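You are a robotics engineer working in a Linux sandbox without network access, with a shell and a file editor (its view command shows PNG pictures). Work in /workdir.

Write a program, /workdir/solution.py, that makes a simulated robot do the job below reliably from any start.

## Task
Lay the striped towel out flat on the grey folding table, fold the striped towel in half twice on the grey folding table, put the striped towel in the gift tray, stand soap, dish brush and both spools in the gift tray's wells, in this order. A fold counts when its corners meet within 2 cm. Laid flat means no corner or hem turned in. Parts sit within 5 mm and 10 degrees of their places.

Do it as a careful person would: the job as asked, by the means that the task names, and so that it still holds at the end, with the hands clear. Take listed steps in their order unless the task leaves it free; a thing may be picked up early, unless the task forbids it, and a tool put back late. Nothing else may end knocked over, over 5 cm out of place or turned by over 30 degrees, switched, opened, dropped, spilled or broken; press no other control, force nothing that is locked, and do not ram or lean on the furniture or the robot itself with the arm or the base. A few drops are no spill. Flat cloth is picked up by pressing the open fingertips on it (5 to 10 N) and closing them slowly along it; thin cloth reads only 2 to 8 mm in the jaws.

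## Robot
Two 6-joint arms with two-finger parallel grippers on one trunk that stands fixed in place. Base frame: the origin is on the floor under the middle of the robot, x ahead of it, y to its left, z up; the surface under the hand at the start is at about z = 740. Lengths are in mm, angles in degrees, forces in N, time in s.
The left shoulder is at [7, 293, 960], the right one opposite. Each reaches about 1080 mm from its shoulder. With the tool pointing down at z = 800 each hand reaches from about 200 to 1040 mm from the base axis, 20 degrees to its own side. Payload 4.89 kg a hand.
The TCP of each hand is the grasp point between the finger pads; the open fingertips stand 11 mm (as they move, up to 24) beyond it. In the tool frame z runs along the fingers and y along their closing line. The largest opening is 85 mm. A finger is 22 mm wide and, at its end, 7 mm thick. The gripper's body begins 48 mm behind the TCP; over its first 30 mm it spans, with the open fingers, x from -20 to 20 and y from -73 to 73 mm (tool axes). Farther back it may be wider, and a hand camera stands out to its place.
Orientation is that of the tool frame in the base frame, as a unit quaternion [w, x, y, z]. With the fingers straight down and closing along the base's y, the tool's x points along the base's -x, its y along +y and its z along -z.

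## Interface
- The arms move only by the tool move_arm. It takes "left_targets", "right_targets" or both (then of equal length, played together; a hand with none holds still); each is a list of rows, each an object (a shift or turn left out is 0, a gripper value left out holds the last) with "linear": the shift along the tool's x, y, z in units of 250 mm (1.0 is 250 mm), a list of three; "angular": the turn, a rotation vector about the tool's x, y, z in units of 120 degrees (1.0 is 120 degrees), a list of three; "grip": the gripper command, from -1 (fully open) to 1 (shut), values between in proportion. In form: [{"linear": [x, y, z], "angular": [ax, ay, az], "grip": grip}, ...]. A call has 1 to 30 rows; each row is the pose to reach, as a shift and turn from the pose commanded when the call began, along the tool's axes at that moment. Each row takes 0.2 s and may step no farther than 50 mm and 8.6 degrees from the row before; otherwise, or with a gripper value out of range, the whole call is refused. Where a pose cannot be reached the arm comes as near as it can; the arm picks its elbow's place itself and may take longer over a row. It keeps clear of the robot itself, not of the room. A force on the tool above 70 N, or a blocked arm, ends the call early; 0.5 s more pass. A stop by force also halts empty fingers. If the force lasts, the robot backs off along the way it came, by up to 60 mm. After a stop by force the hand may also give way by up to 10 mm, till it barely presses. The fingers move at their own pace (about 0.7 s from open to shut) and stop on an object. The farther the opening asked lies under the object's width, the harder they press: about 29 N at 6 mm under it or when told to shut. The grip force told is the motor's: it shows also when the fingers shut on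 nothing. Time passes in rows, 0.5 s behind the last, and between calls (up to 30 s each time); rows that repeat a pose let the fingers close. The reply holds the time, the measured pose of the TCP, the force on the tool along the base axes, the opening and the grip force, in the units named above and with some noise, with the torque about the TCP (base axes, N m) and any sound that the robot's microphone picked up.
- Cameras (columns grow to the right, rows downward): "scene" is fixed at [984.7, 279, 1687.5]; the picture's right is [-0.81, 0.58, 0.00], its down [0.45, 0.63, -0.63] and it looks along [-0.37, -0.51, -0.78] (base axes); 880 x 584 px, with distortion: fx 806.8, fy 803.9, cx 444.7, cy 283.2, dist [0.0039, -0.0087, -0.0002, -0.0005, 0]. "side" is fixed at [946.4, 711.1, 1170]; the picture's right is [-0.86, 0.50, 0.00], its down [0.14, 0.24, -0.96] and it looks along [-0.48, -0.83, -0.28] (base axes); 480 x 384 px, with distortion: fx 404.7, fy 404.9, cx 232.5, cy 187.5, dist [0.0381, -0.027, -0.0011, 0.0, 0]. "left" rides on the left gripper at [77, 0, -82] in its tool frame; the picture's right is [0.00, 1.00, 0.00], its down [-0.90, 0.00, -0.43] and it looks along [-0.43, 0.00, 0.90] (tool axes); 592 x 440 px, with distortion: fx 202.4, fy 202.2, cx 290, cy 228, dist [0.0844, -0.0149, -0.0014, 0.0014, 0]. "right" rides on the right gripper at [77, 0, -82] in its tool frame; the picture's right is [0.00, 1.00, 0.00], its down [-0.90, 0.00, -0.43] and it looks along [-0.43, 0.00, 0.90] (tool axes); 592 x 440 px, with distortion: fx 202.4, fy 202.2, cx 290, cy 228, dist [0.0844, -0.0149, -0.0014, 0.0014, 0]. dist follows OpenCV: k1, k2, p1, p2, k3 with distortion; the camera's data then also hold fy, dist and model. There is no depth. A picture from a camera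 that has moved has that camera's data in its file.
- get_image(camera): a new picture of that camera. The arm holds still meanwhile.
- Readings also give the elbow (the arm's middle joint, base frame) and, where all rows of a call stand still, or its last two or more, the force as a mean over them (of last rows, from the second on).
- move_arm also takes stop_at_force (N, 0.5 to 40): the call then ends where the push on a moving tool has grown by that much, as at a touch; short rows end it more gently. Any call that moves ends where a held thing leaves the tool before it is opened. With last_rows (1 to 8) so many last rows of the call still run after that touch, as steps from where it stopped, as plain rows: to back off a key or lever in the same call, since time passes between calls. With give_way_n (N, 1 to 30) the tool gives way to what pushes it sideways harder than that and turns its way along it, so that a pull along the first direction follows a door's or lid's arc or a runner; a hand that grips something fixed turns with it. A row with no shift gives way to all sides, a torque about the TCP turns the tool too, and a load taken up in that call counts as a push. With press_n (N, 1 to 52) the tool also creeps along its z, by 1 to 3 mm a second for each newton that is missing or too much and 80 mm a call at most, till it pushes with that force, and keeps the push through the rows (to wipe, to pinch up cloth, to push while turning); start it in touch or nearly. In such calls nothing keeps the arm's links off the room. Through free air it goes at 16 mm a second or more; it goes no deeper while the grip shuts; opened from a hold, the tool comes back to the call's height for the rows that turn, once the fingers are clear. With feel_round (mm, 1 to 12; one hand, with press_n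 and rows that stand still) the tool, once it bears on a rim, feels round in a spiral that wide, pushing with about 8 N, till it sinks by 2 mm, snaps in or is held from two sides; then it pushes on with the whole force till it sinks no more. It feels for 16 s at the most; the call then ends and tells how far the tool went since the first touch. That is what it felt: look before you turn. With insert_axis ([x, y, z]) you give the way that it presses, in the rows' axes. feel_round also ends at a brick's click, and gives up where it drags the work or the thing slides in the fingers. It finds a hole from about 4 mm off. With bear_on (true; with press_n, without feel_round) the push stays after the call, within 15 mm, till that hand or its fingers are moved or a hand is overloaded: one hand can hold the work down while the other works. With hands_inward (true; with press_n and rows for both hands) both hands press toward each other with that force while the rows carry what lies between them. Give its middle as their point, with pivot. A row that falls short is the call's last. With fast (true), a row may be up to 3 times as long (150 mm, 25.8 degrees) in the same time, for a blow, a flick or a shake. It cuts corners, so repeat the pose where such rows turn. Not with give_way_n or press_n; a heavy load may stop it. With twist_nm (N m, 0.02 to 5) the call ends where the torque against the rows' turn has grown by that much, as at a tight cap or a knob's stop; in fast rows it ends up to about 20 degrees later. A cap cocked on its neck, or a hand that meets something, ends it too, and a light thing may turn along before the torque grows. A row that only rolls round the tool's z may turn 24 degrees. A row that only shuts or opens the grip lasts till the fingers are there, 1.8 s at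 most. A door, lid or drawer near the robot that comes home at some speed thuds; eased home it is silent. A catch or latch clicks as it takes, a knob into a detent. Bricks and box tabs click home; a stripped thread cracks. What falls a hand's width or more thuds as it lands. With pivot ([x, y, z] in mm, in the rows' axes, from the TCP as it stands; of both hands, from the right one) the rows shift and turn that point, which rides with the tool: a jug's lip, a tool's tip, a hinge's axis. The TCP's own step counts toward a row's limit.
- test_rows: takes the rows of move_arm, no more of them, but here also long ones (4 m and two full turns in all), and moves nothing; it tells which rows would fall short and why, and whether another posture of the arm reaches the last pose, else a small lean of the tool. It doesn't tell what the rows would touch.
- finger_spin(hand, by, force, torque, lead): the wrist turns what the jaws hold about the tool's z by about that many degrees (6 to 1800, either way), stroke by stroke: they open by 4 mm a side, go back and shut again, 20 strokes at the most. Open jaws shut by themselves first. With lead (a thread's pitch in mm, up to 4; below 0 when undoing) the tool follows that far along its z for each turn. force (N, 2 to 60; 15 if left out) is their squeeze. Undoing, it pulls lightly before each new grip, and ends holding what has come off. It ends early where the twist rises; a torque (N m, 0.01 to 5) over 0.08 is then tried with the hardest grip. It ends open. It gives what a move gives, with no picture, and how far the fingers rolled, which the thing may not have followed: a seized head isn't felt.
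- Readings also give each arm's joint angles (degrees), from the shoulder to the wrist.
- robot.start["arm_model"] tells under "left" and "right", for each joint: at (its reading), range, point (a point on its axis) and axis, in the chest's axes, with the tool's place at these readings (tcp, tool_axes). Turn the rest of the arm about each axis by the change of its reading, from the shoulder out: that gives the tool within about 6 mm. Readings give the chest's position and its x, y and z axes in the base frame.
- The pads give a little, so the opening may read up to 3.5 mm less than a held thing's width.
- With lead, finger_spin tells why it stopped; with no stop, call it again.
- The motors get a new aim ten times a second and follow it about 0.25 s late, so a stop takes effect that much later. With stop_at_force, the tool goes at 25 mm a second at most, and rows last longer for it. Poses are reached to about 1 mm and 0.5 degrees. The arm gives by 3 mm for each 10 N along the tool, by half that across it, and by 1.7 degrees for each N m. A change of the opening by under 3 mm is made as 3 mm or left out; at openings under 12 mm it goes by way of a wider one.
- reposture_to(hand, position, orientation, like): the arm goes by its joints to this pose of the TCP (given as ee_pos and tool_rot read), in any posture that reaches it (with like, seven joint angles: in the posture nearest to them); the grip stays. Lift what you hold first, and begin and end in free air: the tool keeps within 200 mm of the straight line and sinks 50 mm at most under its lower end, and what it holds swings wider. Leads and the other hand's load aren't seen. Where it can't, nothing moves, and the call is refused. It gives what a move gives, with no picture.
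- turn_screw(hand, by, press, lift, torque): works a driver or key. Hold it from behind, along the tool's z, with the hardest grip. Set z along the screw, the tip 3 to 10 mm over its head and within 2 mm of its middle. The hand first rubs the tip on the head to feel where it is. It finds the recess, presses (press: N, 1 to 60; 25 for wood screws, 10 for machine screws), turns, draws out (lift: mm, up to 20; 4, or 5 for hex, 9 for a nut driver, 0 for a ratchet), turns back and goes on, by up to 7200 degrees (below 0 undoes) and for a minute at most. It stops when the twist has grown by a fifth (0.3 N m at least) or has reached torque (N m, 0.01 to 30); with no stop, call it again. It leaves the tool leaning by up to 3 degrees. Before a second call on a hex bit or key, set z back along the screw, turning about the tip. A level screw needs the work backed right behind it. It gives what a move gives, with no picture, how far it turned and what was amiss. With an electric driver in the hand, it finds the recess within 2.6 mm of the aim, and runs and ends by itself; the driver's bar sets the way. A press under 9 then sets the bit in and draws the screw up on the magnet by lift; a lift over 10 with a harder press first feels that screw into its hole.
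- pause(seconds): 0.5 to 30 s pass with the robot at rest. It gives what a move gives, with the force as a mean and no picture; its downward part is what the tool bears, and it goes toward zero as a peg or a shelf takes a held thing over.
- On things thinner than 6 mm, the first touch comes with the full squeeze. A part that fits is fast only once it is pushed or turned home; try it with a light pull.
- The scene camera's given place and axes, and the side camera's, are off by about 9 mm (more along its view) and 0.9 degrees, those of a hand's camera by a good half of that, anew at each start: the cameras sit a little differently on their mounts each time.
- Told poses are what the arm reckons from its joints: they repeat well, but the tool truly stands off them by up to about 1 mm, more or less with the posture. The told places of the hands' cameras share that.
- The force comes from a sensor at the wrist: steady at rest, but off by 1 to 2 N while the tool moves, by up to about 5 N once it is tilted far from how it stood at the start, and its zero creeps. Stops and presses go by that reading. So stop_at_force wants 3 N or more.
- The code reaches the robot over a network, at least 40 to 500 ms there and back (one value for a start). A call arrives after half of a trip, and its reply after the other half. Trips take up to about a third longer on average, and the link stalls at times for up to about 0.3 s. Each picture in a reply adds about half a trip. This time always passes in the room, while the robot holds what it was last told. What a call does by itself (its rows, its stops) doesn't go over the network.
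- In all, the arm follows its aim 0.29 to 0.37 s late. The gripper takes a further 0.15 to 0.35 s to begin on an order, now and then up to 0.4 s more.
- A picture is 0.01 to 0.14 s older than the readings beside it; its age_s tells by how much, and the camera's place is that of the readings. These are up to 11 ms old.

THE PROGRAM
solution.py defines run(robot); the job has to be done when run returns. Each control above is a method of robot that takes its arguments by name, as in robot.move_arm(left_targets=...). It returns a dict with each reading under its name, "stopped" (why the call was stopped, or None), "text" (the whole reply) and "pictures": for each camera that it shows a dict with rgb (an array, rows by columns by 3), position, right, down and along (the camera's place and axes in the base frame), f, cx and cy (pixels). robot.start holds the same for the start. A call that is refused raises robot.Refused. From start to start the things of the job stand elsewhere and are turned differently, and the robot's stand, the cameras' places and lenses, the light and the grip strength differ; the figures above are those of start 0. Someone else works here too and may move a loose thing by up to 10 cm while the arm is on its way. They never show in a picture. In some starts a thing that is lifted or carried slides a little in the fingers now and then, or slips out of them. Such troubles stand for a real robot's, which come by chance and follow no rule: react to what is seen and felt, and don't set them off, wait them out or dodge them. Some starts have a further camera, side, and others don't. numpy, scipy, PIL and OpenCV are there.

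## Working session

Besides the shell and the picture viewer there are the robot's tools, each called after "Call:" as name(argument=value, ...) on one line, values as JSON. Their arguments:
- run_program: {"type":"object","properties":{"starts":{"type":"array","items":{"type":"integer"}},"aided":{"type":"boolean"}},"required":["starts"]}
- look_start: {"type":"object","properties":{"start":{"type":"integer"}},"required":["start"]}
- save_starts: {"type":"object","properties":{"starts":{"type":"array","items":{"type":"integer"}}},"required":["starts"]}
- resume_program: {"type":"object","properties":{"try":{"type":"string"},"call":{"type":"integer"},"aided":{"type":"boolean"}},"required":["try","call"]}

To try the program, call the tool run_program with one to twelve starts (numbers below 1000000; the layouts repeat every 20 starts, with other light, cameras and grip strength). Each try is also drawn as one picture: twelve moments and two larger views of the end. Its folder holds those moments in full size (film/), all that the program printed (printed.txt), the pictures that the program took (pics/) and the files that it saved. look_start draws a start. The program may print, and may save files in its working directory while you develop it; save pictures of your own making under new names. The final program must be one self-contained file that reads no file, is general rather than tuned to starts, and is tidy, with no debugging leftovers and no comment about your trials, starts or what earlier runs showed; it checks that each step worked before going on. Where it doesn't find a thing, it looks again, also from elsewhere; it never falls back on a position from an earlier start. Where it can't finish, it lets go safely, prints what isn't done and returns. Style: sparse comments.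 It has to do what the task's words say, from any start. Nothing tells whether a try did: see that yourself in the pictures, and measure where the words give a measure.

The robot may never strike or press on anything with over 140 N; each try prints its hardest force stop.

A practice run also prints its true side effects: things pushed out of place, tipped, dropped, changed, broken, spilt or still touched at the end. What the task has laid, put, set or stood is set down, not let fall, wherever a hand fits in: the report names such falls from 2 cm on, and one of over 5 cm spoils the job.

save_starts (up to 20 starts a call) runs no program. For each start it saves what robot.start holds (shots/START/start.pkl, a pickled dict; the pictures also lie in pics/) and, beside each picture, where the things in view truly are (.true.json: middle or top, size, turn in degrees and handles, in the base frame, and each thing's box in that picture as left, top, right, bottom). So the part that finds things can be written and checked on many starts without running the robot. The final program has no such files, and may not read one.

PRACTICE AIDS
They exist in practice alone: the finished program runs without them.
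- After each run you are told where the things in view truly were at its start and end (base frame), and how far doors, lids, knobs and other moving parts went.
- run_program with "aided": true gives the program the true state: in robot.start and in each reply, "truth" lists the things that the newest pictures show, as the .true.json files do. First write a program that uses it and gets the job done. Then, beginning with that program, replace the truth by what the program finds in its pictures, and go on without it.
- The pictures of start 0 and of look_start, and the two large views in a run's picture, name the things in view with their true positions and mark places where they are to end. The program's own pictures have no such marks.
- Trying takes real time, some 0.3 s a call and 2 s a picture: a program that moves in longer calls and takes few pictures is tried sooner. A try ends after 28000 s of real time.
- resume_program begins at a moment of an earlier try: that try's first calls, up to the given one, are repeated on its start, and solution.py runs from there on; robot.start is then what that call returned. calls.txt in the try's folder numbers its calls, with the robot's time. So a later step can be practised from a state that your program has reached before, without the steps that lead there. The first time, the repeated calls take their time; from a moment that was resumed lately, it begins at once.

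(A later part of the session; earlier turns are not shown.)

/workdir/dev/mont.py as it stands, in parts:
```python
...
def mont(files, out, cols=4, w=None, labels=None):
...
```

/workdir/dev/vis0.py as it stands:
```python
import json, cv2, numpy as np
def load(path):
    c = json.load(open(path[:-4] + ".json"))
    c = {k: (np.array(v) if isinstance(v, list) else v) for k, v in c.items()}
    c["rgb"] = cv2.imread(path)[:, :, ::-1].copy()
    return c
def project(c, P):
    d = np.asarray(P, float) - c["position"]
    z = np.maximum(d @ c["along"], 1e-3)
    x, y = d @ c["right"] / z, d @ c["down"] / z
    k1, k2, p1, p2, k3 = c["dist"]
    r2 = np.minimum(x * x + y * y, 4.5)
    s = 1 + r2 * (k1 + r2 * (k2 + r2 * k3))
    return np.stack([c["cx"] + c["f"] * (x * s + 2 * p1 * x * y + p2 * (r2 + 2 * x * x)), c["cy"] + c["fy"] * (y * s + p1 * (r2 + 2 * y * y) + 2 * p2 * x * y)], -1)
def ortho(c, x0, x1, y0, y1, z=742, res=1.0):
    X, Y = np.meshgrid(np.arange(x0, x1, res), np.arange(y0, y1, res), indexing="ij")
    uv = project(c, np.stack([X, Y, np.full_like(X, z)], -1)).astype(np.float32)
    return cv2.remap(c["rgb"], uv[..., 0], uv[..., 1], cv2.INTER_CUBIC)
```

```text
n 0.18 top 826.0 sides [135. 151. 159. 108.]
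  [2.8|1.6s] n=10 {} None l p[ 419.3  379.2 1019.3] e[-0.7 -0.8 -0.7] f[ 0.1 -0.7  0.1] w85.0 gf0 r p[ 419.7 -329.7 1020.1] e[-0.3  0.3  0.1] f[-0.4 -0.6  0.2] w85.0 gf0
  [5.5|2.1s] n=9 {} None r p[643.7 -17.7 965.3] e[-0.4  0.1  0. ] f[-0.5 -0.2  0. ] w85.0 gf0
  look right 1.2s
  [7.2|0.9s] n=4 {} None r p[589.3 -21.7 901.4] e[0.3 0.  0.7] f[0.2 0.8 0.2] w85.0 gf0
  look right 1.0s
  [9.5|1.4s] n=7 {} None r p[587.3  47.9 906.7] e[-0.4  0.1  0.9] f[-0.4 -0.2 -0.4] w85.0 gf0
  look right 0.7s
  [12.0|1.8s] n=8 {} None r p[644.7   6.3 897.6] e[-0.2 -0.3  1.1] f[0.1 0.1 0.7] w85.0 gf0
  look right 2.3s
  [14.5|1.7s] n=8 {} None r p[667.1  49.4 949.4] e[-0.1  0.1  0. ] f[-0.3 -0.2 -0.2] w85.0 gf0
  look right 0.9s
  [17.8|2.6s] n=11 {} None r p[ 419.7 -330.1 1019.9] e[-0.3 -0.1 -0.1] f[0.1 0.1 0. ] w85.0 gf0
  [20.7|3.2s] n=11 {} None l p[642.4 -18.4 965.3] e[-0.2 -0.2 -0.3] f[0.1 0.1 0.2] w85.0 gf0
  look left 0.7s
  [22.6|1.2s] n=4 {} None l p[587.6 -14.2 900.3] e[ 0.1 -0.1 -0.1] f[0.3 1.  0.3] w85.0 gf0
  look left 0.7s
  [24.9|1.9s] n=7 {} None l p[586.6 -83.  905.9] e[-0.1 -0.3 -0.1] f[-0.6  1.  -0.8] w85.0 gf0
  look left 1.1s
  [27.5|1.3s] n=8 {} None l p[645.2 -41.7 896.6] e[ 0.  -0.6  0. ] f[ 0.2 -0.3  0.2] w85.0 gf0
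  look left 0.8s
  [30.0|1.8s] n=8 {} None l p[666.  -84.2 950.3] e[-0.3  0.1  0.2] f[ 0.  -0.2 -0.7] w85.0 gf0
  look left 1.2s
  [34.2|3.2s] n=12 {} None l p[ 420.4  380.5 1019.3] e[ 0.4  0.5 -0.7] f[-0.3  0.  -0.3] w85.0 gf0
  [36.8|1.8s] n=9 {} None l p[561.3  49.6 899.5] e[ 0.3 -0.4 -0.5] f[-0.1 -0.3 -0.3] w85.0 gf0
  look left 1.2s
  [39.4|4.7s] n=4 {} None l p[561.1  49.3 769.7] e[ 0.1 -0.7 -0.2] f[-0.1  0.   0.2] w45.2 gf0
  [41.0|5.0s] n=4 {'press_n': 9} None l p[561.5  49.2 763.2] e[ 0.5 -0.8 -6.7] f[-3.7  1.4 13.5] w46.0 gf3
  [44.5|11.7s] n=5 {'press_n': 9} None l p[561.7  50.2 765.7] e[0.2 1.  5.2] f[-0.4  1.1  9.1] w4.3 gf42
  look left 2.0s
  [48.9|17.0s] n=17 {} None l p[ 559.2  -24.1 1172.2] e[-0.8 -0.8 -1.1] f[-0.2  0.1 -0.6] w3.9 gf41
  [52.8|12.3s] n=16 {} None l p[558.7 380.2 788.7] e[-1.3  0.2 -1.3] f[-0.6 -0.5 -0.4] w3.9 gf42
TOWEL  [[542, 391, 759], [643, 76, 741], [577, 16, 741], [612, 252, 764]] open 0.38 top 793.0 sides [331.  89. 240. 156.]
  [56.5|9.6s] n=10 {} None r p[580.2  49.2 991.1] e[ 0.2 -0.8  1.1] f[-0.3 -0.1 -0.1] w85.0 gf0
  look right 1.0s
  [59.0|4.6s] n=3 {} None r p[640.3 -20.4 920. ] e[ 0.3 -0.4  0. ] f[-0.5  0.2  0.3] w85.0 gf0
  look right 1.5s

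start 16: the program ran to its end; ended at 55 s after 35 calls; force stops 0; side effects: towel is still touched; picture: runs/015_start16/film.png
truly, at the start (base frame, mm): striped towel middle [380.0, 97.0, 761.0], its own corners [[328.0, 194.0, 742.0], [419.0, 141.0, 741.0], [303.0, -19.0, 763.0], [408.0, 165.0, 758.0]], 24% lying open; grey folding table top [588.0, 103.0, 740.0], turned -90.0 degrees; gift tray top [408.0, -262.0, 745.0], turned -90.0 degrees; round soap middle [725.0, -488.0, 757.0], turned -135.0 degrees; dish brush middle [344.0, -446.0, 771.0], turned 128.0 degrees; yarn spool middle [679.0, -410.0, 765.0], turned -119.0 degrees; yarn spool middle [515.0, -479.0, 765.0], turned -159.0 degrees; gift tray middle [442.0, -262.0, 752.0], turned -90.0 degrees
truly, at the end (base frame, mm): striped towel middle [588.0, 262.0, 753.0], its own corners [[541.0, 387.0, 743.0], [594.0, 201.0, 741.0], [595.0, 71.0, 743.0], [637.0, 246.0, 759.0]], 34% lying open; grey folding table top [588.0, 103.0, 740.0], turned -90.0 degrees; gift tray top [408.0, -262.0, 745.0], turned -90.0 degrees; round soap middle [725.0, -488.0, 757.0], turned -135.0 degrees; dish brush middle [344.0, -446.0, 771.0], turned 128.0 degrees; yarn spool middle [679.0, -410.0, 765.0], turned -119.0 degrees; yarn spool middle [515.0, -479.0, 765.0], turned -159.0 degrees; yellow baby jumper middle [778.0, 479.0, 765.0], its own corners (two of the hem, then the upper outer ends) [[737.0, 550.0, 742.0], [844.0, 368.0, 745.0], [829.0, 508.0, 744.0], [821.0, 507.0, 741.0]], the middle of its top edge [815.0, 535.0, 755.0], 21% lying open; folded baby jumper middle [424.0, 651.0, 777.0], turned -89.0 degrees; folded baby jumper middle [424.0, 655.0, 802.0], turned -90.0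 degrees; folded baby jumper middle [428.0, 655.0, 752.0], turned -91.0 degrees; gift tray middle [442.0, -262.0, 752.0], turned -90.0 degrees
805.0 sides [105. 199. 212.  87.]
  [2.4|2.1s] n=8 {} None l p[ 419.6  379.1 1019.5] e[-0.4 -0.9 -0.5] f[ 0.2  0.  -0.2] w85.3 gf0 r p[ 419.8 -330.2 1019.9] e[-0.2 -0.2 -0.1] f[-0.5  0.   0.1] w85.3 gf0
  [5.2|1.8s] n=10 {} None r p[411.5  96.5 965.6] e[-0.5  0.1  0.4] f[-0.2  0.1  0. ] w85.3 gf0
  look right 1.4s
  [7.0|1.4s] n=4 {} None r p[357.3  92.  900.4] e[ 0.1 -0.4  0.2] f[-0.7  0.  -0.2] w85.3 gf0
  look right 0.9s
  [9.5|1.5s] n=7 {} None r p[356.5 161.  905.8] e[-0.1 -0.5 -0.1] f[ 0.4 -0.3 -0.8] w85.3 gf0
  look right 0.8s
  [12.1|1.3s] n=8 {} None r p[415.  120.3 896.8] e[ 0.2 -0.4  0.8] f[-0.4  0.8  0.2] w85.3 gf0
  look right 2.2s
  [14.8|2.1s] n=8 {} None r p[435.8 162.6 950.3] e[-0.3 -0.4  0.7] f[ 0.3  0.3 -0.8] w85.3 gf0
  look right 0.8s
  [18.2|2.8s] n=12 {} None r p[ 419.7 -329.9 1020.1] e[-0.3  0.1  0.1] f[-0.3  0.4 -0.5] w85.3 gf0
  [20.4|2.0s] n=7 {} None l p[412.5  98.1 965.5] e[-0.3 -0.   0.2] f[ 0.5  0.3 -0.2] w85.3 gf0
  look left 0.7s
  [22.3|1.1s] n=4 {} None l p[357.5 102.1 900.8] e[-0.4  0.1  0.2] f[ 0.9  0.4 -0.4] w85.3 gf0
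  look left 0.8s
  [24.7|1.6s] n=7 {} None l p[357.1  32.2 905.9] e[-0.4  0.1 -0.3] f[ 0.7  0.2 -0.3] w85.3 gf0
  look left 1.2s
  [27.4|1.7s] n=8 {} None l p[414.9  72.3 896.3] e[-0.2 -0.1  0.1] f[-0.7  0.1  0.2] w85.3 gf0
  look left 1.1s
  [30.0|1.7s] n=8 {} None l p[436.9  31.  949.5] e[-0.1  0.2  0. ] f[ 0.1  0.3 -0.4] w85.3 gf0
  look left 1.1s
  [32.7|1.7s] n=8 {} None l p[ 419.8  379.9 1019.5] e[-0.2 -0.1 -0.5] f[-0.2 -0.1 -0.3] w85.3 gf0
  [34.7|1.6s] n=6 {} None l p[341.8 162.3 899.7] e[-0.2  0.3 -0.3] f[ 0.1  0.3 -0.3] w85.3 gf0
  look left 0.7s
  [36.5|2.9s] n=4 {} None l p[342.  161.9 770.3] e[ 0.  -0.1  0.4] f[0.4 0.  1.9] w45.6 gf0
  [38.1|5.6s] n=4 {'press_n': 9} None l p[342.  161.5 767. ] e[ 0.  -0.5 -2.9] f[-0.4  0.3  6.1] w45.6 gf1
  [41.0|10.4s] n=5 {'press_n': 9} None l p[342.2 162.2 768.4] e[0.2 0.7 4.1] f[ 0.1 -0.2  7.5] w6.8 gf16
  look left 1.3s
  [45.6|17.0s] n=18 {} None l p[ 559.6  -40.3 1199.8] e[-0.4 -0.3 -0.2] f[0.3 0.6 0.1] w6.1 gf15
  [49.8|13.2s] n=17 {} None l p[560.  380.  789.6] e[ 0.   0.  -0.4] f[ 0.5 -0.3 -0.6] w6.1 gf15
TOWEL  [[541, 387, 743], [594, 201, 741], [595, 71, 743], [637, 246, 759]] open 0.34 top 802.0 sides [193. 130. 181. 171.]
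  [52.6|6.3s] n=10 {} None r p[579.2  50.  990.1] e[-0.8  0.   0.1] f[-0.7 -0.1 -0.3] w85.3 gf0
  look right 1.6s
  [54.3|3.0s] n=3 {} None r p[639.2 -20.5 919.7] e[-0.8 -0.5 -0.3] f[-0.2  0.5  0.3] w85.3 gf0
  look right 1.1s

start 17: the program ran to its end; ended at 58 s after 35 calls; force stops 0; side effects: towel is still touched; picture: runs/015_start17/film.png
truly, at the start (base frame, mm): striped towel middle [540.0, 113.0, 763.0], its own corners [[469.0, 184.0, 741.0], [582.0, 148.0, 741.0], [451.0, 70.0, 743.0], [585.0, 175.0, 741.0]], 22% lying open; grey folding table top [688.0, 103.0, 740.0], turned -90.0 degrees; gift tray top [508.0, -262.0, 745.0], turned -90.0 degrees; round soap middle [803.0, -474.0, 757.0], turned 96.0 degrees; dish brush middle [398.0, -433.0, 771.0], turned -113.0 degrees; yarn spool middle [434.0, -534.0, 765.0], turned -162.0 degrees; yarn spool middle [574.0, -428.0, 765.0], turned -30.0 degrees; gift tray middle [542.0, -262.0, 752.0], turned -90.0 degrees
truly, at the end (base frame, mm): striped towel middle [587.0, 169.0, 751.0], its own corners [[552.0, 394.0, 753.0], [602.0, 116.0, 741.0], [570.0, -40.0, 742.0], [540.0, 245.0, 741.0]], 34% lying open; grey folding table top [688.0, 103.0, 740.0], turned -90.0 degrees; gift tray top [508.0, -262.0, 745.0], turned -90.0 degrees; round soap middle [803.0, -474.0, 757.0], turned 96.0 degrees; dish brush middle [398.0, -433.0, 771.0], turned -113.0 degrees; yarn spool middle [434.0, -534.0, 765.0], turned -162.0 degrees; yarn spool middle [574.0, -428.0, 765.0], turned -30.0 degrees; gift tray middle [542.0, -262.0, 752.0], turned -90.0 degrees; yellow baby jumper middle [878.0, 479.0, 765.0], its own corners (two of the hem, then the upper outer ends)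 [[837.0, 550.0, 742.0], [944.0, 368.0, 745.0], [929.0, 508.0, 744.0], [921.0, 507.0, 741.0]], the middle of its top edge [915.0, 535.0, 755.0], 21% lying open
top 816.0 sides [119. 152. 170. 116.]
  [2.1|1.3s] n=7 {} None l p[ 420.   379.2 1019.8] e[ 0.  -0.8 -0.2] f[ 0.8  0.1 -1.2] w85.1 gf0 r p[ 419.8 -329.9 1019.6] e[-0.2  0.1 -0.4] f[0.6 0.  0. ] w85.1 gf0
  [5.8|2.2s] n=11 {} None r p[572.4 113.  965.9] e[ 0.1 -0.4  0.4] f[-0.3 -0.1 -0.1] w85.1 gf0
  look right 1.4s
  [8.1|1.7s] n=4 {} None r p[516.9 109.7 900. ] e[-0.3  0.3 -0.6] f[-0.3  0.4 -0.5] w85.1 gf0
  look right 1.2s
  [10.4|1.9s] n=7 {} None r p[514.9 178.8 906. ] e[-1.1  0.4  0.1] f[-0.5 -0.6 -0.7] w85.1 gf0
  look right 0.7s
  [12.7|1.8s] n=8 {} None r p[572.9 136.7 897. ] e[-1.  -0.1  0.3] f[0.5 0.1 0.2] w85.1 gf0
  look right 2.3s
  [15.0|1.7s] n=8 {} None r p[595.1 180.5 950.5] e[-0.5  0.6  0.7] f[ 0.3 -0.7 -0.5] w85.1 gf0
  look right 0.7s
  [18.3|2.5s] n=13 {} None r p[ 418.5 -329.6 1019.5] e[-1.5  0.4 -0.5] f[-0.1  0.5  0.2] w85.1 gf0
  [21.2|2.6s] n=7 {} None l p[572.4 113.5 965.9] e[-0.1  1.2  0.3] f[ 0.2  0.5 -0.5] w85.1 gf0
  look left 0.7s
  [23.6|1.6s] n=4 {} None l p[517.8 116.5 901.3] e[0.6 0.2 0.5] f[-0.8  1.6 -0.6] w85.1 gf0
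  look left 1.2s
  [25.7|1.7s] n=7 {} None l p[515.8  47.9 905.2] e[ 0.1  0.6 -0.7] f[-1.   0.9 -0.1] w85.1 gf0
  look left 0.7s
  [28.0|1.6s] n=8 {} None l p[573.7  89.6 897.1] e[0.1 0.4 0.2] f[ 1.4  1.  -1.1] w85.1 gf0
  look left 0.8s
  [30.3|1.9s] n=8 {} None l p[595.9  45.7 949.8] e[ 0.4 -0.1 -0.1] f[ 0.   1.4 -0.7] w85.1 gf0
  look left 1.4s
  [32.9|1.9s] n=9 {} None l p[ 419.9  379.9 1019.6] e[-0.1 -0.1 -0.4] f[-0.2  0.1 -0.6] w85.1 gf0
  [34.7|1.5s] n=6 {} None l p[482.5 151.9 899.4] e[-0.5 -0.1 -0.6] f[ 0.3  0.9 -0.9] w85.1 gf0
  look left 0.7s
  [36.2|2.1s] n=4 {} None l p[483.1 152.2 769.9] e[ 0.1  0.2 -0. ] f[ 0.8  0.4 -0.5] w45.1 gf0
  [37.7|5.1s] n=4 {'press_n': 9} None l p[483.3 152.7 761.5] e[ 0.3  0.7 -8.4] f[-1.7  1.9  9.7] w46.7 gf2
  [45.1|20.4s] n=5 {'press_n': 9} None l p[484.  152.5 764.6] e[ 0.7 -0.2  5.8] f[-0.4  4.1 13.9] w2.9 gf5
  look left 1.6s
  [49.3|11.9s] n=17 {} None l p[ 559.2  -41.  1199.6] e[-0.8 -1.  -0.4] f[ 1.   0.9 -0.4] w1.9 gf4
  [53.3|11.6s] n=17 {} None l p[559.7 380.7 789.8] e[-0.3  0.7 -0.2] f[ 0.8  0.8 -0.9] w1.9 gf3
TOWEL  [[552, 394, 752], [602, 116, 741], [570, -40, 742], [540, 245, 741]] open 0.34 top 779.0 sides [283. 159. 287. 150.]
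  [56.1|6.7s] n=10 {} None r p[579.3  50.6 989.6] e[-0.7  0.6 -0.4] f[ 0.1 -0.1 -0.3] w85.1 gf0
  look right 0.9s
  [57.4|2.3s] n=3 {} None r p[639.3 -20.  919.6] e[-0.7  0.  -0.4] f[-0.4  0.1  0.2] w85.1 gf0
  look right 0.8s

start 19: the program ran to its end; ended at 56 s after 35 calls; force stops 0; side effects: towel is still touched; picture: runs/015_start19/film.png
truly, at the start (base frame, mm): striped towel middle [452.0, 37.0, 768.0], its own corners [[454.0, 162.0, 741.0], [524.0, 59.0, 741.0], [373.0, 9.0, 742.0], [501.0, 83.0, 768.0]], 19% lying open; grey folding table top [638.0, 53.0, 740.0], turned -90.0 degrees; gift tray top [458.0, -312.0, 745.0], turned -90.0 degrees; round soap middle [720.0, -322.0, 757.0], turned 5.0 degrees; dish brush middle [431.0, -585.0, 771.0], turned -59.0 degrees; yarn spool middle [496.0, -473.0, 765.0], turned -112.0 degrees; yarn spool middle [581.0, -494.0, 765.0], turned 9.0 degrees; gift tray middle [492.0, -312.0, 752.0], turned -90.0 degrees
truly, at the end (base frame, mm): striped towel middle [573.0, 193.0, 748.0], its own corners [[541.0, 388.0, 750.0], [583.0, 115.0, 741.0], [529.0, -21.0, 741.0], [533.0, 189.0, 741.0]], 53% lying open; grey folding table top [638.0, 53.0, 740.0], turned -90.0 degrees; gift tray top [458.0, -312.0, 745.0], turned -90.0 degrees; round soap middle [720.0, -322.0, 757.0], turned 5.0 degrees; dish brush middle [431.0, -585.0, 771.0], turned -59.0 degrees; yarn spool middle [496.0, -473.0, 765.0], turned -112.0 degrees; yarn spool middle [581.0, -494.0, 765.0], turned 9.0 degrees; yellow baby jumper middle [828.0, 429.0, 765.0], its own corners (two of the hem, then the upper outer ends) [[786.0, 500.0, 742.0], [893.0, 319.0, 745.0], [879.0, 458.0, 744.0], [870.0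, 457.0, 741.0]], the middle of its top edge [865.0, 486.0, 755.0], 21% lying open; gift tray middle [492.0, -312.0, 752.0], turned -90.0 degrees
0.19 top 826.0 sides [125. 159. 150.  96.]
  [2.7|1.9s] n=10 {} None l p[ 419.1  379.8 1019.9] e[-0.9 -0.2 -0.1] f[-0.9  0.9  0.1] w85.2 gf0 r p[ 419.8 -329.6 1019.5] e[-0.2  0.4 -0.5] f[0.  0.2 0.8] w85.2 gf0
  [5.2|1.5s] n=9 {} None r p[484.4  37.6 965.9] e[0.  0.  0.6] f[-0.4  0.   0.1] w85.2 gf0
  look right 1.3s
  [6.7|0.8s] n=4 {} None r p[429.3  33.4 901. ] e[ 0.  -0.2  0.5] f[ 0.5 -1.8  0. ] w85.2 gf0
  look right 0.9s
  [8.9|1.2s] n=7 {} None r p[427.3 102.3 905.8] e[-0.6 -0.2  0.2] f[ 0.  -0.1  0.5] w85.2 gf0
  look right 0.7s
  [11.3|1.6s] n=8 {} None r p[485.1  61.1 897.2] e[-0.5  0.3  0.7] f[ 0.5  0.6 -0.1] w85.2 gf0
  look right 2.5s
  [13.6|1.6s] n=8 {} None r p[507.3 103.5 949.9] e[-0.2 -0.5  0.3] f[-0.6  1.  -0.2] w85.2 gf0
  look right 0.9s
  [16.4|2.2s] n=10 {} None r p[ 419.3 -329.6 1019.5] e[-0.7  0.4 -0.5] f[0.2 0.2 0.5] w85.2 gf0
  [18.7|2.5s] n=8 {} None l p[484.1  36.  965.4] e[-0.4 -0.4 -0.1] f[-0.9  0.  -0.5] w85.2 gf0
  look left 0.7s
  [20.2|1.3s] n=4 {} None l p[429.7  40.1 900.4] e[ 0.4 -0.3 -0.3] f[-0.1 -0.4 -1. ] w85.2 gf0
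  look left 0.7s
  [22.4|1.2s] n=7 {} None l p[427.1 -29.  905.9] e[-0.8 -0.4  0.1] f[-0.6 -0.1  0.4] w85.2 gf0
  look left 1.2s
  [24.8|1.7s] n=8 {} None l p[485.6  13.  897.3] e[-0.  -0.1  0.6] f[-0.4  0.6 -0.9] w85.2 gf0
  look left 0.8s
  [27.1|1.4s] n=8 {} None l p[507.5 -30.1 949.3] e[-0.1  0.1 -0.4] f[-0.3  0.7 -0.5] w85.2 gf0
  look left 0.7s
  [29.9|1.9s] n=10 {} None l p[ 419.3  379.7 1019.3] e[-0.7 -0.3 -0.7] f[-0.1  0.4 -0.6] w85.2 gf0
  [32.0|1.9s] n=7 {} None l p[467.8 129.4 900.3] e[-0.2 -0.6  0.3] f[-0.7  0.1  0.2] w85.2 gf0
  look left 0.8s
  [33.5|2.3s] n=4 {} None l p[467.6 130.1 770.3] e[-0.4  0.1  0.4] f[0.3 0.  0.5] w45.1 gf1
  [35.0|4.7s] n=4 {'press_n': 9} None l p[468.3 129.9 764.7] e[ 0.3 -0.1 -5.2] f[-1.  -0.4  8. ] w46.1 gf2
  [42.3|24.9s] n=5 {'press_n': 9} None l p[468.4 129.8 768.1] e[ 0.1 -0.1  6.1] f[-0.4 -1.1  9.7] w2.9 gf5
  look left 1.6s
  [46.4|15.6s] n=17 {} None l p[ 559.1  -40.1 1199.2] e[-0.9 -0.1 -0.8] f[0.2 0.  0.2] w2.4 gf5
  [50.5|14.3s] n=17 {} None l p[559.1 380.8 789. ] e[-0.9  0.8 -1. ] f[-0.4 -0.7 -0.4] w2.4 gf5
TOWEL  [[541, 388, 750], [583, 115, 741], [529, -21, 741], [533, 189, 741]] open 0.53 top 777.0 sides [276. 146. 210. 199.]
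  [54.0|10.5s] n=10 {} None r p[580.   49.2 991. ] e[ 0.  -0.8  1. ] f[-0.3 -0.4  0.2] w85.2 gf0
  look right 1.0s
  [56.3|4.9s] n=3 {} None r p[640.1 -19.7 920.7] e[0.1 0.3 0.7] f[-0.4  0.   0. ] w85.2 gf0
  look right 1.6s
```

```bash
cd /workdir; python3 - <<'E'
import sys,glob,re; sys.path.insert(0,'dev')
from vis0 import *; from mont import mont
ims=[];L=[]
for d in sorted(glob.glob('runs/015_*')):
    c=load(sorted(glob.glob(d+'/pics/*right.png'))[-2])
    o=ortho(c,430,700,-150,420,res=0.9)[:,:,::-1].copy()
    C=eval(re.findall(r'TOWEL\s+(\[\[.*?\]\])',open(d+'/printed.txt').read())[-1])
    for k,p in enumerate(C):
        q=(int((p[1]+150)/.9),int((p[0]-430)/.9)); cv2.circle(o,q,4,(0,0,255)); cv2.putText(o,str(k),(q[0]+5,q[1]),0,.5,(0,0,255))
    ims.append(o); L.append(d[9:])
mont(ims,'view/a.png',3,labels=L)
E
```

```text
(no output)
```

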